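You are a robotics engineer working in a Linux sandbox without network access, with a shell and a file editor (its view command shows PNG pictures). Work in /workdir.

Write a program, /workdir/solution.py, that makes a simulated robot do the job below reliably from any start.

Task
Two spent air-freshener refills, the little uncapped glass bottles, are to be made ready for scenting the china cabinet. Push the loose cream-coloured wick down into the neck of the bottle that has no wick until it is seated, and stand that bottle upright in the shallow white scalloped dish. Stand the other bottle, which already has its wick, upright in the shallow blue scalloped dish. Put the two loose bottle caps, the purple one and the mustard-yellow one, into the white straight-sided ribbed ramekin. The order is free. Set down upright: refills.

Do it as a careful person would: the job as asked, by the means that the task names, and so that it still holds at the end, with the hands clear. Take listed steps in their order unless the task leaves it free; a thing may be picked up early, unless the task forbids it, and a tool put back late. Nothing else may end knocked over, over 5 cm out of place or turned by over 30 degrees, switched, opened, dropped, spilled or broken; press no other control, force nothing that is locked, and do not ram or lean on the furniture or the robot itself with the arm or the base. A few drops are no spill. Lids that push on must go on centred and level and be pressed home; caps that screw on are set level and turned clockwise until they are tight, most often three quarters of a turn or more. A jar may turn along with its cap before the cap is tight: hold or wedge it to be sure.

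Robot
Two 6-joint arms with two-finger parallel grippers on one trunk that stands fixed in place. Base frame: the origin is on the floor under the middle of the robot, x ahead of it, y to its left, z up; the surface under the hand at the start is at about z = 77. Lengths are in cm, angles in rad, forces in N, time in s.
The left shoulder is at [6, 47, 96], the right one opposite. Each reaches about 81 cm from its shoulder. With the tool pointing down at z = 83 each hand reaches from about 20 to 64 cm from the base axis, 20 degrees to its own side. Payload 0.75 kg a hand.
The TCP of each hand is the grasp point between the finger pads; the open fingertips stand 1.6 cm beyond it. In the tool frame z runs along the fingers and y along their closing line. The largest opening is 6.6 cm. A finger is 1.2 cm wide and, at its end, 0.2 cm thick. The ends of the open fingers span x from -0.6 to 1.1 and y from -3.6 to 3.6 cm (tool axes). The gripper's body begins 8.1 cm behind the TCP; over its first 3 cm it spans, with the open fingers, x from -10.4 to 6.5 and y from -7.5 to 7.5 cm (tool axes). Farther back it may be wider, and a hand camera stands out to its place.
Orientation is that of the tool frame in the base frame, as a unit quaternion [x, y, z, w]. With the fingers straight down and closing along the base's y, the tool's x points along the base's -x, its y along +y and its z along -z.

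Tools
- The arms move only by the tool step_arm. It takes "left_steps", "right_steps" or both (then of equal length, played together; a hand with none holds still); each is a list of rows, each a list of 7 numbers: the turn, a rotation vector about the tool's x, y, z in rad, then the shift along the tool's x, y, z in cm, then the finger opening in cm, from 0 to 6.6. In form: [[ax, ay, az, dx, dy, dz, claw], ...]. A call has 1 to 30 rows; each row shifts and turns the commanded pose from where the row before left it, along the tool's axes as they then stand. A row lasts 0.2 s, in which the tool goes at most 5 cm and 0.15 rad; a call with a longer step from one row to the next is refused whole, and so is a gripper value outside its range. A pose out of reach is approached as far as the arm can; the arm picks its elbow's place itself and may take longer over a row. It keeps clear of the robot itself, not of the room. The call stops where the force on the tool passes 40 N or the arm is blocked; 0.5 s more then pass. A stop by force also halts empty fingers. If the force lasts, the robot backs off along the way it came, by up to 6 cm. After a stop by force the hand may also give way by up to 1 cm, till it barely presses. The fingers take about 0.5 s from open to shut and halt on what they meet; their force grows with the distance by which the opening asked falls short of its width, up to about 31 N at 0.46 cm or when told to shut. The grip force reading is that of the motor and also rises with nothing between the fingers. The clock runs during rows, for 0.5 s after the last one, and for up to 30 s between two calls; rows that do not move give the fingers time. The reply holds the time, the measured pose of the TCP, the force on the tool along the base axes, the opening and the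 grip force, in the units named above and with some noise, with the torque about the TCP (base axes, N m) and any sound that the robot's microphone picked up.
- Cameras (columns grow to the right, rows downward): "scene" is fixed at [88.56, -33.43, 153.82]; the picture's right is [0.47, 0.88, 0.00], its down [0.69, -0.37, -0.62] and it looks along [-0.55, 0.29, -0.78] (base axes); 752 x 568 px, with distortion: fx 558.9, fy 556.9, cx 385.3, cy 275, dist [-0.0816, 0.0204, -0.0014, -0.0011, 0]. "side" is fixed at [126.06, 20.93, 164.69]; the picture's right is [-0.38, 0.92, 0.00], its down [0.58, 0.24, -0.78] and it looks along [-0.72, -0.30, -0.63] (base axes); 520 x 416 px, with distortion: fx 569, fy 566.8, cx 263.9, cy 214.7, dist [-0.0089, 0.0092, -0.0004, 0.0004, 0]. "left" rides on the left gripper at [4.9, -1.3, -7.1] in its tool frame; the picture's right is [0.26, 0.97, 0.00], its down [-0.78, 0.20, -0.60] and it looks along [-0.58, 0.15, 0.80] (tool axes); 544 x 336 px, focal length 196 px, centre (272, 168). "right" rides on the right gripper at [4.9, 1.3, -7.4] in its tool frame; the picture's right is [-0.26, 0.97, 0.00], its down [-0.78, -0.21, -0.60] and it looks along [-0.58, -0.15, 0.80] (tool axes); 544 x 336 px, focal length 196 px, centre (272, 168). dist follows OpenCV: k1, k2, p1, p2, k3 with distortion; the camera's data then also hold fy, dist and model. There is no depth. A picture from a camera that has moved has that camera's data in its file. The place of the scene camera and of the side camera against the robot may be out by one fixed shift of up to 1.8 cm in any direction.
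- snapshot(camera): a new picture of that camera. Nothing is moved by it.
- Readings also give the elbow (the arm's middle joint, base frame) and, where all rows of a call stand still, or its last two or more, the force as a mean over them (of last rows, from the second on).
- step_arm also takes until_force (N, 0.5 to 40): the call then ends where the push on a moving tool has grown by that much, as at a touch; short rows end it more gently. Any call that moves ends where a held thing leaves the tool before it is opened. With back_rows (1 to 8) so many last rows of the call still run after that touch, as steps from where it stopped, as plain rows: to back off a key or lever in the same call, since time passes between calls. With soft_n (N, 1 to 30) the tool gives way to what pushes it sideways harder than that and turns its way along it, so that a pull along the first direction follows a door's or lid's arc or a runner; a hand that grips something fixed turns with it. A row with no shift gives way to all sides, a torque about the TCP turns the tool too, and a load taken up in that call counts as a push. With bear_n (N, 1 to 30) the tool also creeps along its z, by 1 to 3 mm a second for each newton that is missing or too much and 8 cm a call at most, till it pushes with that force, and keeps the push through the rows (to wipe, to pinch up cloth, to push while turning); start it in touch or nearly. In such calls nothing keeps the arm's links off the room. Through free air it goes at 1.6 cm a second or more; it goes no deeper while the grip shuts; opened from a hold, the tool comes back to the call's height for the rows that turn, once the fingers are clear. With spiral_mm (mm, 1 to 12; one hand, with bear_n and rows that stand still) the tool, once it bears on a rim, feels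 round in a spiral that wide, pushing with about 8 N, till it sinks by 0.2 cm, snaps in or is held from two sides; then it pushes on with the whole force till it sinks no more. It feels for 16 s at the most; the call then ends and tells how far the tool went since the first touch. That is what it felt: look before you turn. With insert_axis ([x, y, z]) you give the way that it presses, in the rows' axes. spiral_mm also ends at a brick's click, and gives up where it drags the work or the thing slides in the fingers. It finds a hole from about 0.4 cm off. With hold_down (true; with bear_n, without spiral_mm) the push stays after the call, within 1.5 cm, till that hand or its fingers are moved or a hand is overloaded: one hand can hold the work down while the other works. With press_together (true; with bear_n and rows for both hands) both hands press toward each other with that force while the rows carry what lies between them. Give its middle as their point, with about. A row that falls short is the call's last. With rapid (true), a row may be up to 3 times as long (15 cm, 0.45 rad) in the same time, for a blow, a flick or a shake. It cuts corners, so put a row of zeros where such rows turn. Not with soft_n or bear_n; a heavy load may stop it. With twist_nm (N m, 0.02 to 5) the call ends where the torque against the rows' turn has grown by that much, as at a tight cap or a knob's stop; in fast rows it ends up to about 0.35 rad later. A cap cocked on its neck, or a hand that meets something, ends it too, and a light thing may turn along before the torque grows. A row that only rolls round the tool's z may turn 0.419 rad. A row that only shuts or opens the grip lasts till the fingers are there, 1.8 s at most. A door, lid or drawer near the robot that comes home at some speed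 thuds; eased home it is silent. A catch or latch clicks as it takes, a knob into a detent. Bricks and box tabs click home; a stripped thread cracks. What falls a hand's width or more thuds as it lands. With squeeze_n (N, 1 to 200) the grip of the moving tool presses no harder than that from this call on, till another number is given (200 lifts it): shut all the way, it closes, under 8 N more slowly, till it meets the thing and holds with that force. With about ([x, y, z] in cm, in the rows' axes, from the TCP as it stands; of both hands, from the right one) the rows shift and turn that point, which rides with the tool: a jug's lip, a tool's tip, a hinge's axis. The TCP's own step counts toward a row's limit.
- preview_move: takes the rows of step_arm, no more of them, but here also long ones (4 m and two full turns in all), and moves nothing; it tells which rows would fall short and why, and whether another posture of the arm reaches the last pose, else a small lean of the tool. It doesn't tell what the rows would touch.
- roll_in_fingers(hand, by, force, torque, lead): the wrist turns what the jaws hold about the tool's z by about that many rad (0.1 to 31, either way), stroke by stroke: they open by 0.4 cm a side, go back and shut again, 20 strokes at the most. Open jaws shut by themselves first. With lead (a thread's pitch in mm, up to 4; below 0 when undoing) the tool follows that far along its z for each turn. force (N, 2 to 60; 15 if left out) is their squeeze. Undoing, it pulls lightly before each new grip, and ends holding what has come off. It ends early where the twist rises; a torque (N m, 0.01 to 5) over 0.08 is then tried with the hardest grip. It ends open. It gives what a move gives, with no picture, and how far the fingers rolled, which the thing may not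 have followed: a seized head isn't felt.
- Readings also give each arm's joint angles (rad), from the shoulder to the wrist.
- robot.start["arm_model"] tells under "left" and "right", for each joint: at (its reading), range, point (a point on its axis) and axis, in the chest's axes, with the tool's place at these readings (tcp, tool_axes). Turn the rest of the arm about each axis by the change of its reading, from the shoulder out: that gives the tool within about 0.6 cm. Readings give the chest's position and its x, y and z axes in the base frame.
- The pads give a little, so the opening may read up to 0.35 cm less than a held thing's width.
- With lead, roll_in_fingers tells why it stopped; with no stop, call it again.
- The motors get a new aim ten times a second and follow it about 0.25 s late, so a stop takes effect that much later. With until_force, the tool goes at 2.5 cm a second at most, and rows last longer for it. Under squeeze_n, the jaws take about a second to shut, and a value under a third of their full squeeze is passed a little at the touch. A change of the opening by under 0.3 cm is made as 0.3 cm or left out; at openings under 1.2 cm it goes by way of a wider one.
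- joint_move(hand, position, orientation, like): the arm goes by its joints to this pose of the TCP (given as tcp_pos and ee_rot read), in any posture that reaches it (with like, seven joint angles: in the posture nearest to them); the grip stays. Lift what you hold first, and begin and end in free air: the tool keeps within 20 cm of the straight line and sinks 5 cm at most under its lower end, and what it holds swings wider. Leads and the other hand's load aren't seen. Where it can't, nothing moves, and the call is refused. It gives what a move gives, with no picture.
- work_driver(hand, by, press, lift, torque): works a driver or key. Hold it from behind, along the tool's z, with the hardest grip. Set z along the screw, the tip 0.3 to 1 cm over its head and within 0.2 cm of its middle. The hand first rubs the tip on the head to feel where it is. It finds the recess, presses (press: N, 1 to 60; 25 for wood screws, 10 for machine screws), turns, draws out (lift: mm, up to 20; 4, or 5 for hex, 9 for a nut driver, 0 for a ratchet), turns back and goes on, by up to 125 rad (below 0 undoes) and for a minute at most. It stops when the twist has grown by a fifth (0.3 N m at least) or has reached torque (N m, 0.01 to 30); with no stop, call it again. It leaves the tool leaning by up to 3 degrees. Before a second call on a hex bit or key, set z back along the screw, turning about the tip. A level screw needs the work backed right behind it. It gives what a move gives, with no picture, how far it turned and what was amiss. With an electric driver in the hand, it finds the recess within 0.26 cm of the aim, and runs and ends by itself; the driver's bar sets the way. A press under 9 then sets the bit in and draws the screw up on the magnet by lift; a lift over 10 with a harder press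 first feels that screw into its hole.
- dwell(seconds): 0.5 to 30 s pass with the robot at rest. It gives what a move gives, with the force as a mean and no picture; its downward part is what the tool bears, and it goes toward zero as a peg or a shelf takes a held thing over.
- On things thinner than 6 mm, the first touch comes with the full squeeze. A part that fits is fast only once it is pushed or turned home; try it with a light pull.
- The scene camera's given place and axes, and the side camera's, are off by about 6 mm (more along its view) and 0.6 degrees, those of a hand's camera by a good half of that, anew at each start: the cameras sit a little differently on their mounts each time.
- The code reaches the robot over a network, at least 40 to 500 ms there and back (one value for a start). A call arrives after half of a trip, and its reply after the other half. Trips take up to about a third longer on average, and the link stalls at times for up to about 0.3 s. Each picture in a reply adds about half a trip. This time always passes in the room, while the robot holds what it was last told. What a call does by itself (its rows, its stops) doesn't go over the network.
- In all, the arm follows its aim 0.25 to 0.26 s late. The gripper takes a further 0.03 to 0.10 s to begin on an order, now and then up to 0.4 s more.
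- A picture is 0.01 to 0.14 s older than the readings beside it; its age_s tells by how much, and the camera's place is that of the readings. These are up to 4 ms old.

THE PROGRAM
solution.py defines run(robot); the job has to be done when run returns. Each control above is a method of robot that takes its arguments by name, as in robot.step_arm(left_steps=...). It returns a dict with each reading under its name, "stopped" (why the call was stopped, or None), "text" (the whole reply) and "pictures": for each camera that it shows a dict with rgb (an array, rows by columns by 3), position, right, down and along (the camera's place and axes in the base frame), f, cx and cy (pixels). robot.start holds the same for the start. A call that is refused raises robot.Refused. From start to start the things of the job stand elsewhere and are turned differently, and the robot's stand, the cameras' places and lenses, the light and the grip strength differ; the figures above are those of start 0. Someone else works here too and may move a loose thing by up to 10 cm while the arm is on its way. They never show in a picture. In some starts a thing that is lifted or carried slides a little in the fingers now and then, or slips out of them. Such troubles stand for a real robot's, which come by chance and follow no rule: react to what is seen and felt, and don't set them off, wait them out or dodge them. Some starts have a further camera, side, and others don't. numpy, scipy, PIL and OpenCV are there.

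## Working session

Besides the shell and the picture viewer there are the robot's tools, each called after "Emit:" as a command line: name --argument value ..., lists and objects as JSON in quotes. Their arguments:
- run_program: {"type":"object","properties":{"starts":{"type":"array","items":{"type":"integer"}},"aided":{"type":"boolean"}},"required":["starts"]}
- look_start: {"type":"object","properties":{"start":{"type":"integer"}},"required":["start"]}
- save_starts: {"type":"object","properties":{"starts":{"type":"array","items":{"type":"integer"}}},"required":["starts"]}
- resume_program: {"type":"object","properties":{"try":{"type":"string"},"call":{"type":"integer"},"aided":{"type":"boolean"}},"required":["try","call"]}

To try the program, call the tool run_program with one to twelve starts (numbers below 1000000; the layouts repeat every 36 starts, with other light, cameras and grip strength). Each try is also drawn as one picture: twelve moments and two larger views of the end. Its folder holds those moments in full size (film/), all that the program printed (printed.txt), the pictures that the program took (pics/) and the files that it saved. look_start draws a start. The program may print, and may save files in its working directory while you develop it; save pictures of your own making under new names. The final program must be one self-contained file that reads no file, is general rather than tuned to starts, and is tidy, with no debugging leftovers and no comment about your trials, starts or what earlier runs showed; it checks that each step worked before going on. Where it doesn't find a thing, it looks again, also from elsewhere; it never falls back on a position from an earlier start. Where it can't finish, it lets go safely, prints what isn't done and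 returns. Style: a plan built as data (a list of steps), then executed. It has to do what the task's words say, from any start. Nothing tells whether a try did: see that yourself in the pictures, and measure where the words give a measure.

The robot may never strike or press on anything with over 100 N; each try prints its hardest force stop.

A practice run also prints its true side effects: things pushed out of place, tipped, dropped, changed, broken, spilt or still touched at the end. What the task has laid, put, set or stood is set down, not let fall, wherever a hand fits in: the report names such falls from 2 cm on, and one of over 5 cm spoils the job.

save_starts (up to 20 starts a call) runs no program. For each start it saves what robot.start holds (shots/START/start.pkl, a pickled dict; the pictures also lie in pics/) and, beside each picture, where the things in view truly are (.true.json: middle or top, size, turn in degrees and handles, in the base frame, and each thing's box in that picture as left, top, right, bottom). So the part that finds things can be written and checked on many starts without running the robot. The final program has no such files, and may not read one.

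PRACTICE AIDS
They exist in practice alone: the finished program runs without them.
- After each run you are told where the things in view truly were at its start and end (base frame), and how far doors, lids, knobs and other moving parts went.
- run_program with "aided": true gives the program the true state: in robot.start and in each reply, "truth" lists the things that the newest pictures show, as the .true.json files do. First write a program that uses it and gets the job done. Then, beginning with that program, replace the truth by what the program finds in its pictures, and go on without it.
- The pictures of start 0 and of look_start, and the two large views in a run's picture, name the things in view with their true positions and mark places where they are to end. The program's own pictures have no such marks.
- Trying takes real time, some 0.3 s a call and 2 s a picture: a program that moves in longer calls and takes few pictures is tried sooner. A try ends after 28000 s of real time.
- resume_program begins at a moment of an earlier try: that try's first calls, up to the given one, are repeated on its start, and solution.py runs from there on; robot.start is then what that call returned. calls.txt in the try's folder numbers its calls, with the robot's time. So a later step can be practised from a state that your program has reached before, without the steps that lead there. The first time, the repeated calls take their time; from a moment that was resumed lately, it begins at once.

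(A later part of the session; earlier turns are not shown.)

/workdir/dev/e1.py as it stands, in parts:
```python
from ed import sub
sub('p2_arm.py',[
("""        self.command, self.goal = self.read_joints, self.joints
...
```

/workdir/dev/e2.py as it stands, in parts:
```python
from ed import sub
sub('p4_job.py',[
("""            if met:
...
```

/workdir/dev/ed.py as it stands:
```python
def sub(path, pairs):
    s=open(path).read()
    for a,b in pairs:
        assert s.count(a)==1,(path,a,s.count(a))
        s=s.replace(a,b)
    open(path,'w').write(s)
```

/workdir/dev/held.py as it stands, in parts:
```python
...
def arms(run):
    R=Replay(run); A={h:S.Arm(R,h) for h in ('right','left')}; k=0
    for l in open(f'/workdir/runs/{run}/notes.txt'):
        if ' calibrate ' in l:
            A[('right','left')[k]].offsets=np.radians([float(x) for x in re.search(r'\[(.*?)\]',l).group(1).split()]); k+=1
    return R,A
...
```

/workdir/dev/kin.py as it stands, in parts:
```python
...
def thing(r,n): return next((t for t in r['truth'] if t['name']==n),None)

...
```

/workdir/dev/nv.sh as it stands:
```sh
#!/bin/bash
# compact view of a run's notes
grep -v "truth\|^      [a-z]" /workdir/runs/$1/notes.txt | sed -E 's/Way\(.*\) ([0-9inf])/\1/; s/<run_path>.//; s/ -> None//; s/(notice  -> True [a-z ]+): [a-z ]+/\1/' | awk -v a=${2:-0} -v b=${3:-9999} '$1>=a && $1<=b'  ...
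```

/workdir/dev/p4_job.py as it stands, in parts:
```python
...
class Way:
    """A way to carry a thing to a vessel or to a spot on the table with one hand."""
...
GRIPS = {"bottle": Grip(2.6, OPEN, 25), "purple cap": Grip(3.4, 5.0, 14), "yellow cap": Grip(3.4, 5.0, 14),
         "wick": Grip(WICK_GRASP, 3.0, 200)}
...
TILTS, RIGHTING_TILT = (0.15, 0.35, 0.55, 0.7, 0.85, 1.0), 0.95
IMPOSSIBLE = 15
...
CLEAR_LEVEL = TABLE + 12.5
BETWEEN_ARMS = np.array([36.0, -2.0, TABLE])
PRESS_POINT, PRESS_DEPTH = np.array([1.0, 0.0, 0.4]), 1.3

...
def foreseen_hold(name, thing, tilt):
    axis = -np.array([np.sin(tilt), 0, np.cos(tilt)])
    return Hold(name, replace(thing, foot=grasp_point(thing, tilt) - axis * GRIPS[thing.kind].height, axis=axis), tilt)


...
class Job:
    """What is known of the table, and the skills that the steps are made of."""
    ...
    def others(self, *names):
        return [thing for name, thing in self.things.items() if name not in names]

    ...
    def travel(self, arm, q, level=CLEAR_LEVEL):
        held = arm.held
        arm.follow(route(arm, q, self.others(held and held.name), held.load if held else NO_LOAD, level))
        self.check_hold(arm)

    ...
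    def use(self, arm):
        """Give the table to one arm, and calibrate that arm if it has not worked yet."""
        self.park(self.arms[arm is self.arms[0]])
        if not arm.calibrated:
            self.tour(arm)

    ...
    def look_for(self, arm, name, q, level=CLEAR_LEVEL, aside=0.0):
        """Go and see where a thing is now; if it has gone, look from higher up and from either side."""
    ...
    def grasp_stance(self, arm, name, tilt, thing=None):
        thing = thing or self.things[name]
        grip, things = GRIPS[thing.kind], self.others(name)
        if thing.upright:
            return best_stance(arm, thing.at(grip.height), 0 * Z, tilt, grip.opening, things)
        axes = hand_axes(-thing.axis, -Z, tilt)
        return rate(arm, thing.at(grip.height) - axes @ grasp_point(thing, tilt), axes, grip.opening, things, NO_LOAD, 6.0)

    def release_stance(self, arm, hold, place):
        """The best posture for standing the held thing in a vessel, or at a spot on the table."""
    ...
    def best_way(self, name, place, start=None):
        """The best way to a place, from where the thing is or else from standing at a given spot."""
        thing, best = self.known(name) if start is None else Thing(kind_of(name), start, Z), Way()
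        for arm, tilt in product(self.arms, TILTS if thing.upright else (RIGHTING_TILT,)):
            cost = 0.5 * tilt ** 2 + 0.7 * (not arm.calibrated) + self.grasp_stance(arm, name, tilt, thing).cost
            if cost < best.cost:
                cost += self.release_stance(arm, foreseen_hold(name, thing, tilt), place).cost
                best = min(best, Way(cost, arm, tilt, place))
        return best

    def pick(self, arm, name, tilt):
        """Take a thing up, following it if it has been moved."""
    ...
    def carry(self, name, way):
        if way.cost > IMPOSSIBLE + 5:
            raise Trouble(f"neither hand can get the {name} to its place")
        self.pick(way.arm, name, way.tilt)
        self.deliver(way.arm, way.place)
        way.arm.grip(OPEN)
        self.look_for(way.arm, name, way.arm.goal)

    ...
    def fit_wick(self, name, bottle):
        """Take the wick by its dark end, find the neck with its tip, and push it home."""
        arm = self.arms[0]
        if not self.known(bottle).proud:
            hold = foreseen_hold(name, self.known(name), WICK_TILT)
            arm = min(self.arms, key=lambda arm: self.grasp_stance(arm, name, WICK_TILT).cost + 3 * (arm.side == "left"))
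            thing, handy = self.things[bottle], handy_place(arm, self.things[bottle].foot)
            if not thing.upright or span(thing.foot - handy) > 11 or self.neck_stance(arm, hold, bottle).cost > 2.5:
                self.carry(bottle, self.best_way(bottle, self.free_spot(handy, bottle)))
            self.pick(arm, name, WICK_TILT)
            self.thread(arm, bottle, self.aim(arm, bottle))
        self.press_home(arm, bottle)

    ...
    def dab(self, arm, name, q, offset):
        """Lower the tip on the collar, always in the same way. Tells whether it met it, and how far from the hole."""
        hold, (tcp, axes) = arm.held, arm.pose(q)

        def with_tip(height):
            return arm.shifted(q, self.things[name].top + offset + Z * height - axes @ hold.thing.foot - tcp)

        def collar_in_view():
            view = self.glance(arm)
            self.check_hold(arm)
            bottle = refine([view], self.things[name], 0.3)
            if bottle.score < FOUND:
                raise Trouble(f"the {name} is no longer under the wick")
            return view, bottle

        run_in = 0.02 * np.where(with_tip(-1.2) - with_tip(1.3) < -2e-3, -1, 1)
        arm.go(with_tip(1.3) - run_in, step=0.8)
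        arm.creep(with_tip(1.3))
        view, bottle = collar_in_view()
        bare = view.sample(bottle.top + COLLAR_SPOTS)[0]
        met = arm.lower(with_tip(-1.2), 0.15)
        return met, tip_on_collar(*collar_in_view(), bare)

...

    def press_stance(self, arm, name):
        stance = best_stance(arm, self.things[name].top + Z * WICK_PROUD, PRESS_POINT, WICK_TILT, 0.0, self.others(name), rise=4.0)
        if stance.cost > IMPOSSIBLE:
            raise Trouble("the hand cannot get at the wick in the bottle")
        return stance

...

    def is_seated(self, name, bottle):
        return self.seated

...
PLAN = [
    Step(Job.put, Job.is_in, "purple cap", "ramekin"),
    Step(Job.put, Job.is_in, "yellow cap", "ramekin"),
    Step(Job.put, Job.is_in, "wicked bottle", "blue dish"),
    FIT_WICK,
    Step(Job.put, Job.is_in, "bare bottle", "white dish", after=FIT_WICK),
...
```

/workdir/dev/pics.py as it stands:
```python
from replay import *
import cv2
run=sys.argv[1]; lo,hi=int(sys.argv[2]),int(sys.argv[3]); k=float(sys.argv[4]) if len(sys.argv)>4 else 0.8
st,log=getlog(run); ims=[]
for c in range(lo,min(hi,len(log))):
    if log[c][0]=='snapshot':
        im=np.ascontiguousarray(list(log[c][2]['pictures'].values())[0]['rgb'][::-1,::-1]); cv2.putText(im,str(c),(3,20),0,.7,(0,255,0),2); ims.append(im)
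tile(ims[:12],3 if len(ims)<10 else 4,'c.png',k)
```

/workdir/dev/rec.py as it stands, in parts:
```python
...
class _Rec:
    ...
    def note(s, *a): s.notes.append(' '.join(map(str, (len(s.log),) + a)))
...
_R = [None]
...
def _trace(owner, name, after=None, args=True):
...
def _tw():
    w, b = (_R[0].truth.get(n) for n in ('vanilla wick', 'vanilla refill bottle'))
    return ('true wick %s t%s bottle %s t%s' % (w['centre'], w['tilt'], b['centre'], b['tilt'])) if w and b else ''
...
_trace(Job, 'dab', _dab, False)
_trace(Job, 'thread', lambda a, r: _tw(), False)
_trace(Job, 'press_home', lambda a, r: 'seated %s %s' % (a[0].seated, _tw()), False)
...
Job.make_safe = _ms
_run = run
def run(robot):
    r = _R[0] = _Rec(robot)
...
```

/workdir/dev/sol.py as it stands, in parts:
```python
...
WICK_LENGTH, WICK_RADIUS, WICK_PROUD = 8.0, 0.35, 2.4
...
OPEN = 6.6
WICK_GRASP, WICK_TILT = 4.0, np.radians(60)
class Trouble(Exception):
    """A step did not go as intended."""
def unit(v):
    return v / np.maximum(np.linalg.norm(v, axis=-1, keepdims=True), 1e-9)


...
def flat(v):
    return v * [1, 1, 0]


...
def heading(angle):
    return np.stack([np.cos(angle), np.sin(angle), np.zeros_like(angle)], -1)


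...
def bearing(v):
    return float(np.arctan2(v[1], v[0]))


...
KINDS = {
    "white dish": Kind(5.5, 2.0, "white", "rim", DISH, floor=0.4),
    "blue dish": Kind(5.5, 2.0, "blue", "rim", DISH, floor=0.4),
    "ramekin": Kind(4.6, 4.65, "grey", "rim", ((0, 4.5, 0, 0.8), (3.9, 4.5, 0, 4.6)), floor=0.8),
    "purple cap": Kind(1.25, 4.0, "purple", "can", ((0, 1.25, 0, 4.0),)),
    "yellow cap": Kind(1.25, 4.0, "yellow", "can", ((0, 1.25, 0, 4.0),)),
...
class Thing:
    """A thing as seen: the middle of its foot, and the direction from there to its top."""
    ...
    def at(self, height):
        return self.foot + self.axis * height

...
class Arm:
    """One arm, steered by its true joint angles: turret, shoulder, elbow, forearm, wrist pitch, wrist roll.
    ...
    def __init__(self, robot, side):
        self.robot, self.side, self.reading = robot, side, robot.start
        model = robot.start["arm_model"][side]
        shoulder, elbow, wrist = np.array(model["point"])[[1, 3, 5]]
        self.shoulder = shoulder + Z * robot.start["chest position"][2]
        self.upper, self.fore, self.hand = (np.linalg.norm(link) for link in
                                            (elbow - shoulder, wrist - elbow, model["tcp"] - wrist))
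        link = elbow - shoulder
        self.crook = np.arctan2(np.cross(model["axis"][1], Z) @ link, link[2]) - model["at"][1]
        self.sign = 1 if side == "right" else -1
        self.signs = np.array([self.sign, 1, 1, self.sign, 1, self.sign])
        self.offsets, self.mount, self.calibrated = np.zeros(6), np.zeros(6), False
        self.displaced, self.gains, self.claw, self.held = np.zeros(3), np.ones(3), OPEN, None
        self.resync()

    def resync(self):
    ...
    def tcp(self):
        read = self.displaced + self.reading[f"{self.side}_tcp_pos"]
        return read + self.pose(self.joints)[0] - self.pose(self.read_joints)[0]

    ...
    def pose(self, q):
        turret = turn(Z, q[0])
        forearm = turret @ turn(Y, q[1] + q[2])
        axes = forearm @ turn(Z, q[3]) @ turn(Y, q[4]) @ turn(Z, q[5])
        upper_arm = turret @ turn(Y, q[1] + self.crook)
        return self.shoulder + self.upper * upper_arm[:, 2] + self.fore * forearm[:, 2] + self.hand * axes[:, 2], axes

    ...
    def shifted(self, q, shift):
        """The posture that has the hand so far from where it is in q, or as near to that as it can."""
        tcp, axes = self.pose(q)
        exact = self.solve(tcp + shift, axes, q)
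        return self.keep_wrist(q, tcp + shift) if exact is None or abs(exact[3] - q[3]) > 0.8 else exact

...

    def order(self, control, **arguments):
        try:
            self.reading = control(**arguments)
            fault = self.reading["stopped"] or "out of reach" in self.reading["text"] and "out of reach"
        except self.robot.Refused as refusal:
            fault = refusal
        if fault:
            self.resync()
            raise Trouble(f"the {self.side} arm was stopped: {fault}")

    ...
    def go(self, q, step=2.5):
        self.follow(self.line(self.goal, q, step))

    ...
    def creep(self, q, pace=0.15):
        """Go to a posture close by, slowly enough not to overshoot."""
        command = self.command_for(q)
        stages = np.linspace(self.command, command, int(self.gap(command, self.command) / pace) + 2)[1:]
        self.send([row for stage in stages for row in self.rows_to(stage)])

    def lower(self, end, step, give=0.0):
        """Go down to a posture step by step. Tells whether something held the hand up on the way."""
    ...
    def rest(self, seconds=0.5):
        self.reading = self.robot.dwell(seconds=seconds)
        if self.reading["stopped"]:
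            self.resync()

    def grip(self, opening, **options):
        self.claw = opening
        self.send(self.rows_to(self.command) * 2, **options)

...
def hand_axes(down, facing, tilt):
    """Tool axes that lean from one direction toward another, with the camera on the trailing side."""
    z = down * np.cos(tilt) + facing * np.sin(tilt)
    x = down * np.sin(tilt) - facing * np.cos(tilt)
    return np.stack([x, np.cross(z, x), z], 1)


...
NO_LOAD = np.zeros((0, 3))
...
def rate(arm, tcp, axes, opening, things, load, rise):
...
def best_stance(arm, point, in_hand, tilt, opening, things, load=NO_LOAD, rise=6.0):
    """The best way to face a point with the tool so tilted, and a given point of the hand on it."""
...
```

```bash
cd /workdir/dev; cat > t18.py <<'EOF'
from held import *
run,lo,hi=sys.argv[1],int(sys.argv[2]),int(sys.argv[3])
R,A=arms(run); log=R.log; a=A['right']
np.set_printoptions(precision=3)
for i in range(lo,hi):
    n,kw,r=log[i]
    if n=='snapshot': continue
    a.reading=r
    print(i+1,n[:4],len(kw.get('right_steps',[])),a.read_joints,np.array(r['right_tcp_pos']))
print(type(log[528][2]['heard']),log[528][2]['heard'])
EOF
python t18.py 014_start15 393 446
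```

```text
394 step 3 [ 0.531  0.38   2.044 -1.503  0.901  2.271] [ 51.64 -38.34  88.97]
395 step 3 [ 0.511  0.353  2.019 -1.47   0.915  2.236] [ 52.23 -39.16  90.72]
396 step 25 [ 0.531  0.374  2.037 -1.489  0.895  2.257] [ 51.76 -38.12  89.27]
397 dwel 0 [ 0.532  0.375  2.037 -1.489  0.894  2.258] [ 51.73 -38.11  89.21]
399 step 2 [ 0.532  0.38   2.039 -1.494  0.894  2.264] [ 51.7  -38.12  89.01]
400 step 2 [ 0.532  0.382  2.039 -1.497  0.894  2.269] [ 51.7  -38.12  88.87]
401 step 2 [ 0.532  0.386  2.04  -1.499  0.894  2.274] [ 51.7  -38.11  88.76]
402 step 2 [ 0.532  0.389  2.04  -1.503  0.894  2.279] [ 51.68 -38.1   88.63]
403 step 2 [ 0.532  0.393  2.04  -1.506  0.894  2.285] [ 51.68 -38.12  88.47]
404 step 2 [ 0.532  0.396  2.042 -1.51   0.892  2.29 ] [ 51.67 -38.1   88.35]
405 step 2 [ 0.532  0.401  2.042 -1.513  0.892  2.293] [ 51.66 -38.11  88.1 ]
406 step 2 [ 0.532  0.403  2.042 -1.518  0.892  2.3  ] [ 51.7  -38.08  88.11]
407 step 2 [ 0.532  0.403  2.044 -1.522  0.892  2.302] [ 51.73 -38.08  88.1 ]
408 step 2 [ 0.532  0.405  2.044 -1.525  0.892  2.306] [ 51.76 -38.07  88.1 ]
409 dwel 0 [ 0.532  0.405  2.044 -1.529  0.894  2.309] [ 51.78 -38.07  88.09]
411 step 3 [ 0.534  0.384  2.037 -1.494  0.899  2.269] [ 51.73 -38.12  88.96]
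412 step 2 [ 0.513  0.354  2.021 -1.468  0.88   2.234] [ 52.27 -38.47  90.23]
413 step 21 [ 0.531  0.372  2.044 -1.497  0.897  2.262] [ 51.68 -38.28  89.3 ]
414 dwel 0 [ 0.531  0.374  2.044 -1.499  0.899  2.264] [ 51.61 -38.28  89.21]
416 step 2 [ 0.532  0.377  2.046 -1.499  0.899  2.267] [ 51.58 -38.3   89.04]
417 step 2 [ 0.532  0.384  2.046 -1.504  0.899  2.276] [ 51.58 -38.3   88.83]
418 step 2 [ 0.532  0.384  2.047 -1.511  0.899  2.283] [ 51.6  -38.29  88.83]
419 step 2 [ 0.532  0.387  2.049 -1.515  0.901  2.286] [ 51.58 -38.28  88.71]
420 step 2 [ 0.532  0.391  2.049 -1.517  0.901  2.29 ] [ 51.55 -38.3   88.5 ]
421 step 2 [ 0.532  0.398  2.049 -1.52   0.901  2.297] [ 51.52 -38.29  88.25]
422 step 2 [ 0.532  0.401  2.049 -1.52   0.901  2.299] [ 51.51 -38.33  88.1 ]
423 step 2 [ 0.532  0.401  2.049 -1.524  0.901  2.304] [ 51.55 -38.31  88.11]
424 step 2 [ 0.532  0.403  2.049 -1.527  0.901  2.309] [ 51.56 -38.3   88.09]
425 step 2 [ 0.532  0.405  2.051 -1.532  0.901  2.313] [ 51.62 -38.28  88.1 ]
426 dwel 0 [ 0.532  0.405  2.051 -1.534  0.901  2.314] [ 51.63 -38.28  88.09]
428 step 3 [ 0.532  0.382  2.04  -1.494  0.904  2.272] [ 51.61 -38.26  88.95]
429 step 3 [ 0.511  0.354  2.021 -1.47   0.916  2.238] [ 52.18 -39.14  90.61]
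430 step 25 [ 0.531  0.375  2.037 -1.496  0.895  2.265] [ 51.79 -38.13  89.25]
431 dwel 0 [ 0.531  0.377  2.037 -1.496  0.895  2.265] [ 51.76 -38.13  89.2 ]
433 step 2 [ 0.532  0.38   2.039 -1.496  0.895  2.267] [ 51.72 -38.11  89.02]
434 step 2 [ 0.532  0.384  2.039 -1.499  0.894  2.274] [ 51.72 -38.12  88.84]
435 step 2 [ 0.532  0.387  2.04  -1.503  0.894  2.279] [ 51.71 -38.09  88.73]
436 step 2 [ 0.532  0.391  2.04  -1.506  0.894  2.285] [ 51.71 -38.1   88.54]
437 step 2 [ 0.532  0.394  2.04  -1.51   0.894  2.288] [ 51.68 -38.11  88.47]
438 step 2 [ 0.532  0.4    2.042 -1.511  0.894  2.29 ] [ 51.68 -38.1   88.26]
439 step 2 [ 0.532  0.403  2.042 -1.515  0.892  2.295] [ 51.68 -38.12  88.12]
440 step 2 [ 0.532  0.403  2.042 -1.52   0.892  2.302] [ 51.72 -38.09  88.11]
441 step 2 [ 0.532  0.405  2.042 -1.524  0.892  2.306] [ 51.75 -38.06  88.11]
442 step 2 [ 0.532  0.405  2.042 -1.527  0.892  2.307] [ 51.78 -38.04  88.1 ]
443 dwel 0 [ 0.532  0.407  2.042 -1.531  0.894  2.309] [ 51.82 -38.05  88.09]
445 step 3 [ 0.532  0.384  2.037 -1.496  0.895  2.272] [ 51.76 -38.06  88.92]
446 step 2 [ 0.508  0.354  2.021 -1.475  0.874  2.236] [ 52.42 -38.65  90.21]
<class 'str'> snap
```

```bash
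cd /workdir/dev; grep -A8 -E "^(379|428|483) survey" ../runs/014_start17/notes.txt | grep -E "survey|bottle|white"; grep -A8 -E "survey" ../runs/014_start{8,13,15,16,18}/notes.txt | grep -E "survey|bottle" | cut -c9-; python pics.py 014_start17 330 380 1
```

```text
379 survey right -> None unseen {'bare bottle'}
      white dish: white dish[ 72.57 -18.41  76.87] sc 0.63
      bare bottle: bottle[ 72.78 -18.07  77.28] sc 0.72 proud
      wicked bottle: bottle[32.86 -7.56 77.47] sc 0.77 proud
428 survey left -> None unseen set()
      white dish: white dish[ 72.57 -18.41  76.87] sc 0.63
      bare bottle: bottle[ 86.   -11.9   77.02] sc 0.53
      wicked bottle: bottle[32.86 -7.56 77.47] sc 0.77 proud
428 best_way bare bottle white dish -> Way(cost=inf, arm=None, tilt=None, place=None) inf None None
483 survey right -> None unseen set()
      white dish: white dish[ 72.36 -18.3   76.96] sc 0.67
      bare bottle: bottle[ 72.88 -18.03  77.28] sc 0.51 proud
      wicked bottle: bottle[32.89 -7.59 77.54] sc 0.77 proud
014_start8/notes.txt:49 survey right -> None unseen set()
014_start8/notes.txt-      bare bottle: bottle[ 54.26 -16.49  76.64] sc 0.87
014_start8/notes.txt-      wicked bottle: bottle[ 45.13 -13.45  76.81] sc 0.78 proud
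014_start8/notes.txt:384 survey right -> None unseen set()
014_start8/notes.txt-      bare bottle: bottle[ 68.31 -21.85  76.75] sc 0.53 proud
014_start8/notes.txt-      wicked bottle: bottle[33.09 12.17 77.07] sc 0.83 proud
014_start13/notes.txt:49 survey right -> None unseen set()
014_start13/notes.txt-      bare bottle: bottle[ 54.24 -36.98  77.17] sc 0.96
014_start13/notes.txt-      wicked bottle: bottle[ 46.6  -14.63  77.35] sc 0.85 proud
014_start13/notes.txt:484 survey right -> None unseen set()
014_start13/notes.txt-      bare bottle: bottle[ 48.68 -24.09  77.65] sc 0.61 proud
014_start13/notes.txt-      wicked bottle: bottle[38.98  8.48 77.74] sc 0.82 proud
014_start15/notes.txt:49 survey right -> None unseen set()
014_start15/notes.txt-      bare bottle: bottle[ 52.99 -38.37  77.06] sc 0.97
014_start15/notes.txt-      wicked bottle: bottle[ 51.69 -14.4   77.17] sc 0.84 proud
014_start15/notes.txt:631 survey right -> None unseen set()
014_start15/notes.txt-      bare bottle: bottle[ 75.02 -23.57  77.49] sc 0.57 proud
014_start15/notes.txt-      wicked bottle: bottle[40.18  5.32 77.82] sc 0.79 proud
014_start16/notes.txt:49 survey right -> None unseen set()
014_start16/notes.txt-      bare bottle: bottle[ 53.   -17.31  77.68] sc 0.90
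014_start16/notes.txt-      wicked bottle: bottle[ 45.65 -13.86  77.71] sc 0.85 proud
014_start16/notes.txt:391 survey right -> None unseen set()
014_start16/notes.txt-      bare bottle: bottle[ 59.18 -30.13  78.14] sc 0.50 proud
014_start16/notes.txt-      wicked bottle: bottle[35.32  1.47 77.92] sc 0.75 proud
014_start18/notes.txt:49 survey right -> None unseen set()
014_start18/notes.txt-      bare bottle: bottle[ 41.96 -26.2   77.25] sc 0.99
014_start18/notes.txt-      wicked bottle: bottle[ 41.12 -14.07  77.21] sc 0.88 proud
014_start18/notes.txt:392 survey right -> None unseen set()
014_start18/notes.txt-      bare bottle: bottle[ 55.02 -30.28  77.79] sc 0.66 proud
014_start18/notes.txt-      wicked bottle: bottle[36.   -0.71 77.6 ] sc 0.71 proud
```

View /workdir/view/c.png

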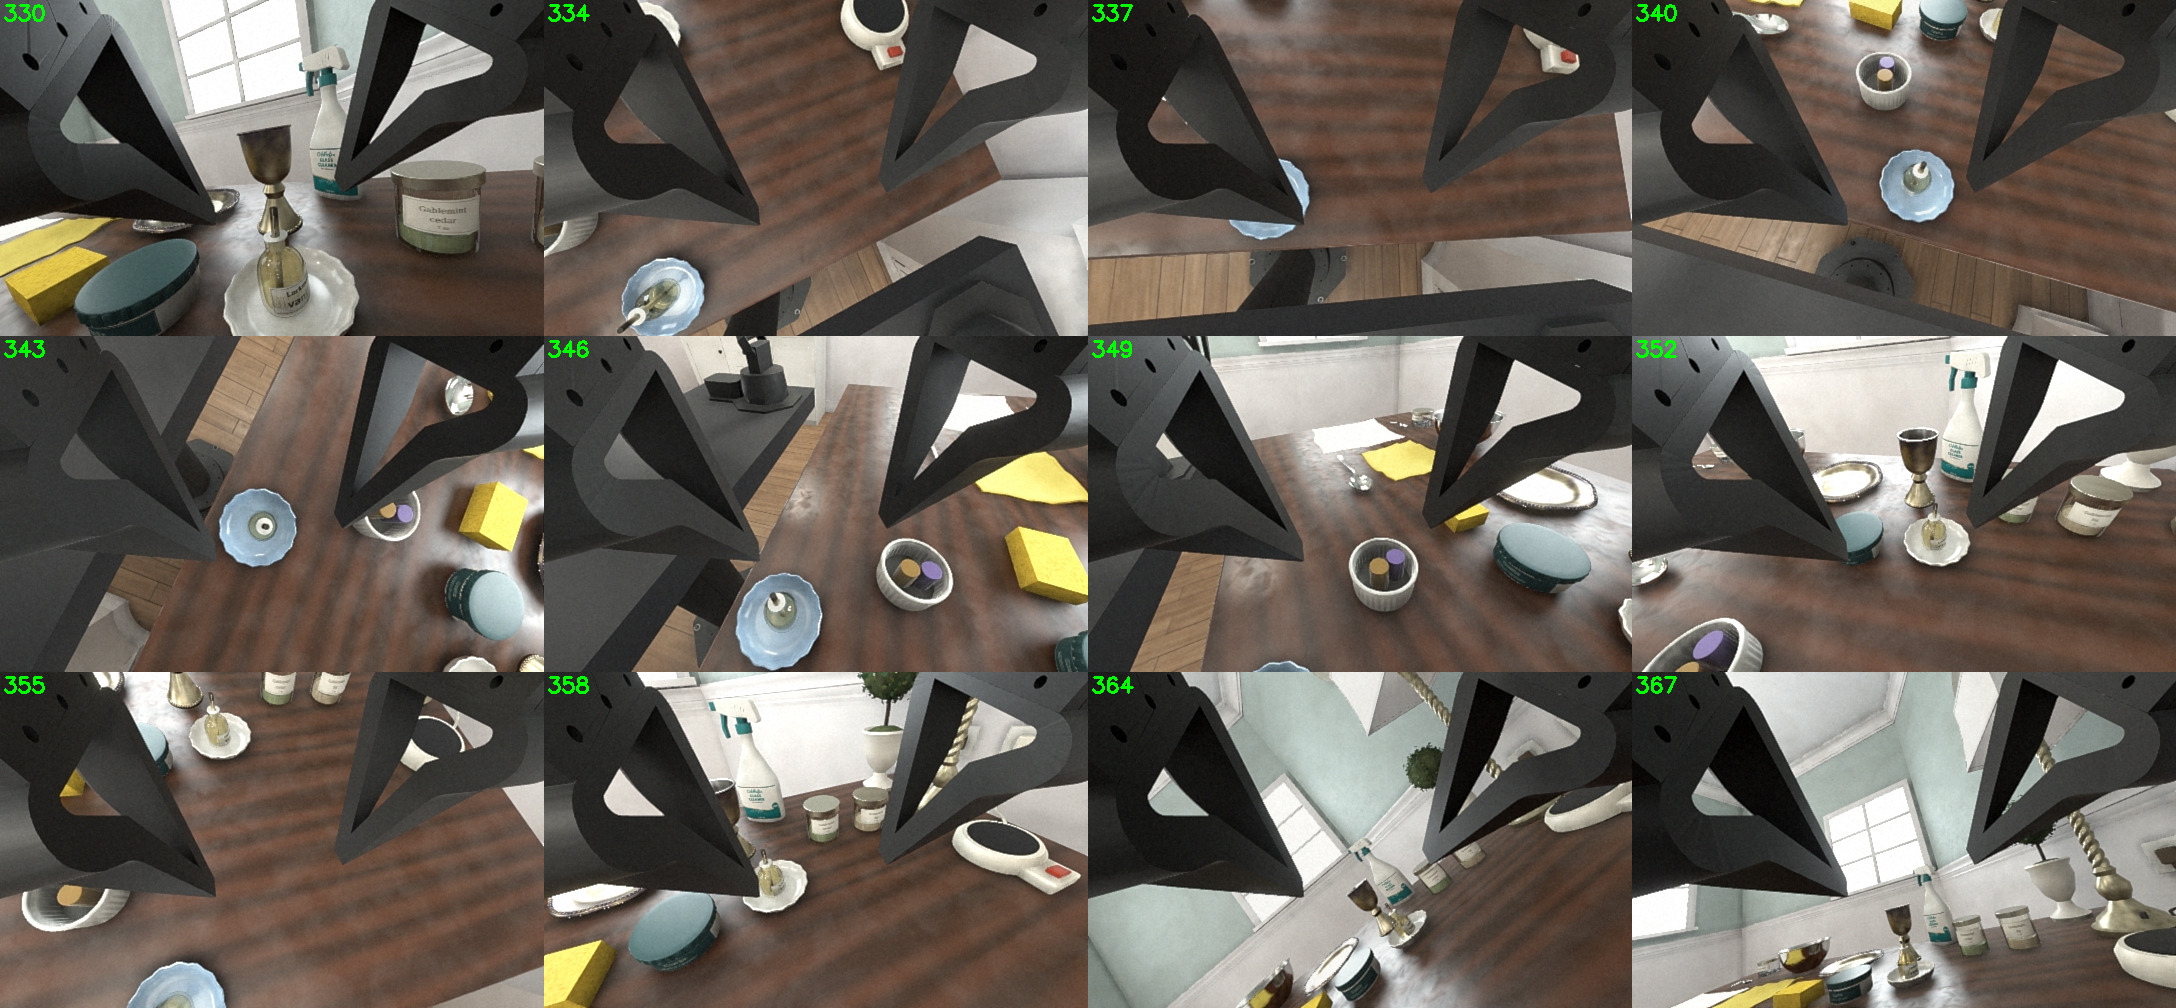

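```bash
cd /workdir/dev; cat > e3.py <<'EOF'
from ed import sub
sub('p2_arm.py',[
("""        self.displaced, self.gains, self.claw, self.held = np.zeros(3), np.ones(3), OPEN, None
""","""        self.displaced, self.gains, self.claw, self.held = np.zeros(3), np.ones(3), OPEN, None
        self.sounds = ""
"""),
("""            self.reading = control(**arguments)
""","""            self.hear(control(**arguments))
"""),
("""    def order(self, control, **arguments):
""","""    def hear(self, reply):
        self.reading, self.sounds = reply, self.sounds + str(reply.get("heard") or "")

    def order(self, control, **arguments):
"""),
("""        self.reading = self.robot.dwell(seconds=seconds)
""","""        self.hear(self.robot.dwell(seconds=seconds))
"""),
])
s=open('p4_job.py').read()
a=s.index("    def press_stance(self"); b=s.index("    def is_seated(")
s=s[:a]+'''    def press(self, arm, name):
        """Press on the wick with the shut fingers. Tells whether it snapped into its seat.

        The arm gives way outward under load, so it presses a little inward, lest it drag the wick askew.
        """
        def pressing():
            stance = best_stance(arm, self.things[name].top + Z * WICK_PROUD, PRESS_POINT, WICK_TILT, 0.0, self.others(name), rise=4.0)
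            if stance.cost > IMPOSSIBLE:
                raise Trouble("the hand cannot get at the wick in the bottle")
            return stance.q

        self.look_for(arm, name, pressing(), CLEAR_LEVEL + 1)
        q, way = pressing(), -Z - 0.26 * unit(flat(self.things[name].foot - arm.shoulder))
        self.travel(arm, arm.shifted(q, -3.0 * way), arm.pose(q)[0][2] + 3.0)
        arm.grip(0.0)
        arm.sounds = ""
        met = arm.lower(arm.shifted(q, 1.2 * way), 0.3)
        for _ in range(8 * met):
            if "snap" not in arm.sounds and arm.tcp[2] - arm.pose(arm.goal)[0][2] < HARDEST_PRESS:
                arm.creep(arm.shifted(arm.goal, 0.3 * way))
        arm.rest()
        arm.go(arm.shifted(q, -0.8 * way), step=0.3)
        arm.rise(3.5, step=0.8)
        arm.grip(OPEN)
        return "snap" in arm.sounds

    def straighten(self, arm, name, swing):
        """Centre the bottle between the fingers, then pinch the wick, which sets it straight one way."""
        def pinching():
            bottle = self.things[name]
            axes = hand_axes(-Z, heading(bearing(bottle.foot - arm.shoulder) + swing), TILTS[0])
            stance = rate(arm, bottle.at(KINDS["bottle"].height + 0.9), axes, OPEN, self.others(name), NO_LOAD, 6.0)
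            if stance.cost > IMPOSSIBLE:
                raise Trouble("the hand cannot get at the wick in the bottle")
            return stance.q

        self.look_for(arm, name, pinching(), CLEAR_LEVEL + 1)
        q = pinching()
        self.travel(arm, arm.shifted(q, 4.0 * Z), arm.pose(q)[0][2] + 4.0)
        if arm.lower(arm.shifted(q, -3.5 * Z), 0.9):
            raise Trouble(f"the hand met something above the {name}")
        for opening, rise in ((OPEN, 5.5), (2.5, 0.0)):
            arm.grip(0.0, squeeze_n=GRIPS["bottle"].squeeze)
            arm.grip(min(arm.opening + 1.2, OPEN))
            arm.creep(arm.shifted(q, 1.3 * Z), 0.3)
        arm.rise(4.0, step=0.8)
        arm.grip(OPEN)

    def press_home(self, arm, name):
        """Press the wick until it snaps in; one that leans will not, and is straightened both ways first."""
        self.use(arm)
        for swings in ((), (-0.8, 0.8), (0.8, -0.8)):
            for swing in swings:
                self.straighten(arm, name, swing)
            self.seated = self.press(arm, name)
            if self.seated:
                break
        self.look_for(arm, name, arm.goal, CLEAR_LEVEL + 1)

'''+s[b:]
open('p4_job.py','w').write(s)
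sub('p4_job.py',[
("PRESS_POINT, PRESS_DEPTH = np.array([1.0, 0.0, 0.4]), 1.3","PRESS_POINT, HARDEST_PRESS = np.array([1.0, 0.0, 0.4]), 1.8"),
("""        run_in = 0.02 * np.where(with_tip(-1.2) - with_tip(1.3) < -2e-3, -1, 1)
        arm.go(with_tip(1.3) - run_in, step=0.8)
        arm.creep(with_tip(1.3))
""","""        stroke = arm.shifted(q, 1.7 * Z) - arm.shifted(q, 4.2 * Z)
        start = arm.shifted(q, self.things[name].top + offset + 1.3 * Z - axes @ hold.thing.foot - tcp)
        arm.go(start - np.where(stroke < -2e-3, -0.02, 0.02), step=0.8)
        arm.creep(start)
"""),
("""        def with_tip(height):
            return arm.shifted(q, self.things[name].top + offset + Z * height - axes @ hold.thing.foot - tcp)

""",""),
("met = arm.lower(with_tip(-1.2), 0.15)","met = arm.lower(start + stroke, 0.15)"),
])
sub('rec.py',[
("_trace(Job, 'thread',","_trace(Job, 'press', lambda a, r: _tw(), False)\n_trace(Job, 'straighten', lambda a, r: _tw(), False)\n_trace(Job, 'thread',"),
])
EOF
python e3.py; cat p1_vision.py p2_arm.py p3_plan.py p4_job.py > sol.py; ./build.sh p1_vision.py p2_arm.py p3_plan.py p4_job.py rec.py; head -5 ../runs/014_start18/calls.txt; sed -n 266,272p ../runs/014_start18/calls.txt
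```

```text
1632 ../solution.py
1 5.6 s step_arm
2 6.6 s step_arm
3 8.8 s step_arm
4 9.9 s dwell
5 9.9 s snapshot
266 373.1 s step_arm
267 374.1 s step_arm
268 376.1 s step_arm
269 378.3 s step_arm
270 379.0 s step_arm
271 380.2 s step_arm
272 382.0 s step_arm
```

```bash
cd /workdir/dev; cat > e4.py <<'EOF'
from ed import sub
sub('p4_job.py',[
("""        for opening, rise in ((OPEN, 5.5), (2.5, 0.0)):
            arm.grip(0.0, squeeze_n=GRIPS["bottle"].squeeze)
            arm.grip(min(arm.opening + 1.2, OPEN))
            arm.creep(arm.shifted(q, 1.3 * Z), 0.3)
        arm.rise(4.0, step=0.8)
        arm.grip(OPEN)
""","""        arm.grip(0.0, squeeze_n=GRIPS["bottle"].squeeze)
        arm.grip(OPEN)
        arm.creep(arm.shifted(q, 1.3 * Z), 0.3)
        arm.grip(0.0)
        arm.grip(OPEN)
        arm.rise(4.0, step=0.8)
"""),
])
sub('rec.py',[
("_run = run\n","""_grip = Arm.grip
def _gr(s, o, **k):
    _grip(s, o, **k); _R[0].note('grip', o, '%.2f' % s.opening, s.tcp, _tw())
Arm.grip = _gr
_run = run
"""),
])
EOF
python e4.py; cat p1_vision.py p2_arm.py p3_plan.py p4_job.py > sol.py; ./build.sh p1_vision.py p2_arm.py p3_plan.py p4_job.py rec.py
```

```text
1636 ../solution.py
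```

Emit:
resume_program --try "014_start18" --call 269 --aided true

```text
start 18: the program ran to its end; ended at 1007 s after 399 calls; force stops 0; side effects: none; picture: runs/015_start18/film.png
truly, at the start (base frame, cm): vanilla refill bottle middle [41.9, -26.1, 80.0], turned 108.0 degrees; white scent dish middle [54.6, -30.1, 78.0], turned 115.0 degrees; lavender refill bottle middle [41.0, -14.0, 80.0], turned 180.0 degrees; blue scent dish middle [35.7, -1.0, 78.0], turned 164.0 degrees; lavender refill cap middle [28.4, -19.0, 79.0], turned -13.0 degrees; ramekin middle [52.1, 5.0, 79.3], turned -180.0 degrees; vanilla refill cap middle [64.8, -21.7, 79.0], turned -79.0 degrees; lavender wick middle [41.0, -14.0, 81.5], turned 180.0 degrees; vanilla wick middle [34.0, -20.0, 77.3], turned 180.0 degrees; polish lid middle [65.0, -4.0, 80.3], turned -90.0 degrees; warmer switch middle [51.5, -58.1, 79.3], turned to -12.0 degrees (shut -12.0, open 12.0); silver polish tub middle [65.0, -4.0, 78.8], turned -90.0 degrees; polishing sponge middle [63.5, 10.0, 78.6]
truly, at the end (base frame, cm): vanilla refill bottle middle [42.3, -26.5, 80.0], turned 103.0 degrees; white scent dish middle [54.6, -30.1, 78.0], turned 115.0 degrees; lavender refill bottle middle [36.9, -0.2, 80.4], turned -165.0 degrees; blue scent dish middle [35.7, -1.0, 78.0], turned 164.0 degrees; lavender refill cap middle [53.8, 6.2, 79.8], turned -62.0 degrees; ramekin middle [52.2, 4.8, 79.3], turned 177.0 degrees; vanilla refill cap middle [51.7, 3.9, 79.8], turned -38.0 degrees; lavender wick middle [36.9, -0.2, 81.9], turned -165.0 degrees; vanilla wick middle [42.5, -26.5, 81.4], turned -140.0 degrees; polish lid middle [65.0, -4.0, 80.3], turned -90.0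 degrees; silver polish tub middle [65.0, -4.0, 78.8], turned -90.0 degrees; polishing sponge middle [63.5, 10.0, 78.6]; serving spoon middle [51.0, 37.0, 78.1], turned -92.0 degrees
truly, parts that move: warmer switch turns from -12 (shut) to 12 (open) degrees: -12 at the start, -12 to -12 on the way, -12 at the end; lamp button slides from 0 (shut) to 4 (open) mm: -0 at the start, -0 to -0 on the way, -0 at the end
Trouble: the right hand cannot get the wicked bottle to its place.
Trouble: the right hand cannot get the wicked bottle to its place.
Trouble: the wick into the bare bottle has not worked.
aborted
```

```bash
cd /workdir/dev; ./nv.sh 015_start18 0 999 220; grep -A8 -E "survey" ../runs/015_start18/notes.txt | grep -E "survey|bottle|blue"
```

```text
1 grip 6.6 6.60 [ 41.56 -27.75  90.55] true wick [42.1, -26.1, 81.4] t9 bottle [41.9, -26.1, 80.0] t0
49 calibrate  [ 0.   -0.28 -0.08 -0.58  0.76 -2.62] [-0.06 -0.02 -0.44]
49 survey right unseen set()
49 best_way wicked bottle blue dish -> 15.64 right 0.15
49 best_way wicked bottle [ 36.   -13.    77.31] -> 0.33 right 0.15
49 best_way wicked bottle blue dish [ 36.   -13.    77.31] -> 15.54 right 0.15
50 grip 6.6 6.60 [ 45.67 -32.2   98.65] true wick [42.1, -26.1, 81.4] t9 bottle [41.9, -26.1, 80.0] t0
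53 notice  -> True wicked bottle[ 41.93 -26.32  77.21] sc 0.90 proud
67 lower False r 41 left -0.01 xy [ 0.05 -0.04] Fz 6.5 short 3 6 2 -7 -4 -0 6 7 -1 -1
68 grip 0.0 3.94 [ 41.99 -26.49  79.57] true wick [42.2, -26.4, 81.4] t9 bottle [42.0, -26.4, 80.1] t1
70 take  wicked bottle op 3.94 foot [0.3  0.   2.33] q [ 0.52  0.38  1.94  0.    0.68 -0.  ]
70 MAKE SAFE Trouble: the right hand cannot get the wicked bottle to its place
84 lower True r 42 left 1.46 xy [ 0.1  -0.03] Fz 11.5 short -17 -1 -12 -8 -7 -2 -14 -10 -3 -5 29
85 grip 4.53 4.52 [ 41.97 -26.55  79.14] true wick [42.3, -26.3, 81.4] t9 bottle [42.1, -26.4, 80.0] t0
86 grip 6.6 6.60 [ 41.92 -26.5   79.12] true wick [42.3, -26.3, 81.4] t9 bottle [42.1, -26.4, 80.0] t0
88 let_go  
89 grip 6.6 6.60 [ 42.05 -26.46  89.46] true wick [42.3, -26.3, 81.4] t9 bottle [42.1, -26.4, 80.0] t0
92 grip 6.6 6.60 [ 29.7   47.33 105.79] true wick [42.3, -26.3, 81.4] t9 bottle [42.1, -26.4, 80.0] t0
95 grip 6.6 6.60 [ 42.11 -26.42  91.64] true wick [42.3, -26.3, 81.4] t9 bottle [42.1, -26.4, 80.0] t0
142 survey right unseen set()
142 best_way wicked bottle blue dish -> 15.39 right 0.15
142 best_way wicked bottle [ 36.   -13.    77.38] -> 0.33 right 0.15
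142 best_way wicked bottle blue dish [ 36.   -13.    77.38] -> 15.28 right 0.15
143 grip 6.6 6.60 [ 45.88 -32.12  98.14] true wick [42.3, -26.3, 81.4] t9 bottle [42.1, -26.4, 80.0] t0
146 notice  -> True wicked bottle[ 42.14 -26.58  77.23] sc 0.87 proud
160 lower False r 42 left -0.02 xy [ 0.1  -0.04] Fz 5.6 short -2 -13 -13 -6 -1 2 -9 1 -2 -2
161 grip 0.0 3.89 [ 42.16 -26.68  79.61] true wick [42.3, -26.5, 81.4] t9 bottle [42.2, -26.5, 80.1] t0
163 take  wicked bottle op 3.89 foot [0.31 0.   2.36] q [ 0.51  0.38  1.94 -0.    0.68  0.01]
163 MAKE SAFE Trouble: the right hand cannot get the wicked bottle to its place
177 lower True r 42 left 1.56 xy [0.13 0.02] Fz 13.7 short -3 -3 -14 -5 -9 -14 -13 5 -4 -1 39
178 grip 4.49 4.49 [ 42.16 -26.73  79.2 ] true wick [42.5, -26.5, 81.4] t9 bottle [42.3, -26.5, 80.0] t0
179 grip 6.6 6.60 [ 42.16 -26.72  79.13] true wick [42.5, -26.5, 81.4] t9 bottle [42.3, -26.5, 80.0] t0
181 let_go  
182 grip 6.6 6.60 [ 42.04 -26.79  89.56] true wick [42.5, -26.5, 81.4] t9 bottle [42.3, -26.5, 80.0] t0
185 grip 6.6 6.60 [ 29.85  47.39 105.98] true wick [42.5, -26.5, 81.4] t9 bottle [42.3, -26.5, 80.0] t0
188 grip 6.6 6.60 [ 42.19 -26.67  91.67] true wick [42.5, -26.5, 81.4] t9 bottle [42.3, -26.5, 80.0] t0
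235 survey right unseen set()
238 notice  -> True bare bottle[36.1  -0.81 77.72] sc 0.79 proud
240 grip 0.0 0.00 [36.38 -0.16 90.02] true wick [42.5, -26.5, 81.4] t9 bottle [42.3, -26.5, 80.0] t0
252 lower True r 55 left 1.32 xy [0.25 0.11] Fz 8.2 short -43 -20 -22 -9 -2 -5 -12 -12 -14 -7 20 48
261 grip 6.6 6.56 [36.47 -0.55 91.72] true wick [42.5, -26.5, 81.4] t9 bottle [42.3, -26.5, 80.0] t0
261 press  -> False true wick [42.5, -26.5, 81.4] t9 bottle [42.3, -26.5, 80.0] t0
265 notice  -> True bare bottle[35.98 -0.97 77.72] sc 0.54 proud
275 lower False r 55 left -0.14 xy [-0.05 -0.01] Fz 4.8 short -25 -25 -16 -3 -14 -6 9 7 -14
276 grip 0.0 3.91 [35.85 -1.06 80.84] true wick [42.5, -26.5, 81.4] t9 bottle [42.3, -26.5, 80.0] t0
277 grip 6.6 6.60 [35.85 -1.06 80.83] true wick [42.5, -26.5, 81.4] t9 bottle [42.3, -26.5, 80.0] t0
279 grip 0.0 0.51 [35.93 -0.72 86.33] true wick [42.5, -26.5, 81.4] t9 bottle [42.3, -26.5, 80.0] t0
280 grip 6.6 6.56 [35.94 -0.7  86.38] true wick [42.5, -26.5, 81.4] t9 bottle [42.3, -26.5, 80.0] t0
281 straighten  true wick [42.5, -26.5, 81.4] t9 bottle [42.3, -26.5, 80.0] t0
284 notice  -> True bare bottle[36.14 -0.64 77.72] sc 0.63 proud
294 lower False r 55 left -0.05 xy [ 0.08 -0.11] Fz 4.6 short -9 -17 -8 -12 -2 -12 -6 -8 -5
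295 grip 0.0 4.06 [36.23 -0.83 80.88] true wick [42.5, -26.5, 81.4] t9 bottle [42.3, -26.5, 80.0] t0
296 grip 6.6 6.56 [36.17 -0.9  80.75] true wick [42.5, -26.5, 81.4] t9 bottle [42.3, -26.5, 80.0] t0
298 grip 0.0 0.49 [36.48 -0.59 86.41] true wick [42.5, -26.5, 81.4] t9 bottle [42.3, -26.5, 80.0] t0
299 grip 6.6 6.60 [36.46 -0.56 86.49] true wick [42.5, -26.5, 81.4] t9 bottle [42.3, -26.5, 80.0] t0
300 straighten  true wick [42.5, -26.5, 81.4] t9 bottle [42.3, -26.5, 80.0] t0
303 notice  -> True bare bottle[36.69 -0.62 77.72] sc 0.79 proud
305 grip 0.0 0.00 [36.98 -0.07 89.85] true wick [42.5, -26.5, 81.4] t9 bottle [42.3, -26.5, 80.0] t0
317 lower True r 56 left 1.34 xy [0.16 0.05] Fz 8.6 short -7 -2 -4 -6 -3 -3 0 -10 -15 -5 23 50
326 grip 6.6 6.60 [36.84 -0.29 91.66] true wick [42.5, -26.5, 81.4] t9 bottle [42.3, -26.5, 80.0] t0
326 press  -> False true wick [42.5, -26.5, 81.4] t9 bottle [42.3, -26.5, 80.0] t0
329 notice  -> True bare bottle[36.74 -0.55 77.72] sc 0.65 proud
339 lower False r 56 left -0.03 xy [ 0.13 -0.04] Fz 4.9 short -5 -6 -9 -6 -0 8 6 -15 -3
340 grip 0.0 4.06 [36.79 -0.74 80.9 ] true wick [42.5, -26.5, 81.4] t9 bottle [42.3, -26.5, 80.0] t0
341 grip 6.6 6.56 [36.8  -0.74 80.89] true wick [42.5, -26.5, 81.4] t9 bottle [42.3, -26.5, 80.0] t0
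343 grip 0.0 0.49 [36.95 -0.51 86.4 ] true wick [42.5, -26.5, 81.4] t9 bottle [42.3, -26.5, 80.0] t0
344 grip 6.6 6.60 [36.94 -0.51 86.43] true wick [42.5, -26.5, 81.4] t9 bottle [42.3, -26.5, 80.0] t0
345 straighten  true wick [42.5, -26.5, 81.4] t9 bottle [42.3, -26.5, 80.0] t0
348 notice  -> True bare bottle[36.99 -0.65 77.72] sc 0.62 proud
358 lower False r 56 left -0.05 xy [0.05 0.13] Fz 4.8 short 10 4 8 -6 -3 -2 -9 -18 -5
359 grip 0.0 3.94 [36.98 -0.62 80.82] true wick [42.5, -26.5, 81.4] t9 bottle [42.3, -26.5, 80.0] t0
360 grip 6.6 6.60 [36.98 -0.62 80.79] true wick [42.5, -26.5, 81.4] t9 bottle [42.3, -26.5, 80.0] t0
362 grip 0.0 0.49 [36.98 -0.38 86.47] true wick [42.5, -26.5, 81.4] t9 bottle [42.3, -26.5, 80.0] t0
363 grip 6.6 6.60 [37.02 -0.41 86.5 ] true wick [42.5, -26.5, 81.4] t9 bottle [42.3, -26.5, 80.0] t0
364 straighten  true wick [42.5, -26.5, 81.4] t9 bottle [42.3, -26.5, 80.0] t0
367 notice  -> True bare bottle[37.12 -0.38 77.72] sc 0.80 proud
369 grip 0.0 0.00 [37.47  0.37 89.96] true wick [42.5, -26.5, 81.4] t9 bottle [42.3, -26.5, 80.0] t0
381 lower True r 56 left 1.34 xy [0.18 0.11] Fz 8.5 short -14 -5 -9 -11 3 7 0 -13 -10 -4 23 50
390 grip 6.6 6.60 [37.45 -0.15 91.71] true wick [42.5, -26.5, 81.4] t9 bottle [42.3, -26.5, 80.0] t0
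390 press  -> False true wick [42.5, -26.5, 81.4] t9 bottle [42.3, -26.5, 80.0] t0
393 notice  -> True bare bottle[37.18 -0.35 77.72] sc 0.81 proud
393 press_home  seated False true wick [42.5, -26.5, 81.4] t9 bottle [42.3, -26.5, 80.0] t0
393 MAKE SAFE Trouble: the wick into the bare bottle has not worked
394 grip 6.6 6.60 [37.67 -2.83 90.55] true wick [42.5, -26.5, 81.4] t9 bottle [42.3, -26.5, 80.0] t0
397 grip 6.6 6.60 [ 29.84  47.48 106.17] true wick [42.5, -26.5, 81.4] t9 bottle [42.3, -26.5, 80.0] t0
399 wall 815 from 3074
49 survey right -> None unseen set()
      blue dish: blue dish[35.89 -1.01 77.24] sc 1.00
      wicked bottle: bottle[ 41.92 -26.25  77.21] sc 0.79 proud
      bare bottle: bottle[35.97 -0.77 77.69] sc 0.74 proud
49 best_way wicked bottle blue dish -> Way(cost=np.float64(15.644112775277284), arm=<<run_path>.Arm object at 0x7f15506ad160>, tilt=0.15, place='blue dish') 15.64 right 0.15
142 survey right -> None unseen set()
      blue dish: blue dish[35.9  -1.   77.21] sc 0.98
      wicked bottle: bottle[ 42.08 -26.51  77.23] sc 0.82 proud
      bare bottle: bottle[36.   -0.82 77.74] sc 0.69 proud
142 best_way wicked bottle blue dish -> Way(cost=np.float64(15.386195887942046), arm=<<run_path>.Arm object at 0x7f15506ad160>, tilt=0.15, place='blue dish') 15.39 right 0.15
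235 survey right -> None unseen set()
      blue dish: blue dish[35.89 -1.03 77.22] sc 0.98
      wicked bottle: bottle[ 42.31 -26.67  77.23] sc 0.83 proud
      bare bottle: bottle[36.03 -0.8  77.72] sc 0.70 proud
238 notice  -> True bare bottle: bottle[36.1  -0.81 77.72] sc 0.79 proud
```

```bash
cd /workdir/dev; cat > e5.py <<'EOF'
from ed import sub
sub('p4_job.py',[
("""        arm.creep(arm.shifted(q, 1.3 * Z), 0.3)
        arm.grip(0.0)
""","""        arm.go(arm.shifted(q, 3.5 * Z), step=0.8)
        arm.lower(arm.shifted(q, 1.3 * Z), 0.9)
        arm.grip(0.0)
"""),
("""        arm.grip(0.0)
        arm.sounds = ""
""","""        arm.grip(0.0)
"""),
("""            self.pick(arm, name, WICK_TILT)
""","""            self.pick(arm, name, WICK_TILT)
            arm.sounds = ""
"""),
("""            cost = 0.5 * tilt ** 2 + 0.7 * (not arm.calibrated) + self.grasp_stance(arm, name, tilt, thing).cost
            if cost < best.cost:
                cost += self.release_stance(arm, foreseen_hold(name, thing, tilt), place).cost
                best = min(best, Way(cost, arm, tilt, place))
""","""            extra, taking = 0.5 * tilt ** 2 + 0.7 * (not arm.calibrated), self.grasp_stance(arm, name, tilt, thing).cost
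            if extra + taking < best.cost:
                leaving = self.release_stance(arm, foreseen_hold(name, thing, tilt), place).cost
                if max(taking, leaving) < IMPOSSIBLE:
                    best = min(best, Way(extra + taking + leaving, arm, tilt, place))
"""),
("        if way.cost > IMPOSSIBLE + 5:\n","        if way.arm is None:\n"),
])
open('exp_res.py','w').write('''

# ---- development only: when resuming, the wicked bottle is the one in the blue dish
_fb = Job.find_bottles
def _fb2(s, views):
    if 'wicked bottle' not in s.things and _R[0].start['time'] > 1:
        s.things['wicked bottle'] = Thing('bottle', s.things['blue dish'].foot, Z, 1.0, WICK_PROUD)
        s.things['bare bottle'] = Thing('bottle', np.array([50., -60, 77]), Z, 1.0, WICK_PROUD)
    _fb(s, views)
Job.find_bottles = _fb2
del PLAN[4]
_ph = Job.press_home
def _ph2(s, *a):
    _ph(s, *a); raise _Abort
Job.press_home = _ph2
''')
EOF
python e5.py; cat p1_vision.py p2_arm.py p3_plan.py p4_job.py > sol.py; ./build.sh p1_vision.py p2_arm.py p3_plan.py p4_job.py rec.py exp_res.py
```

```text
1653 ../solution.py
```

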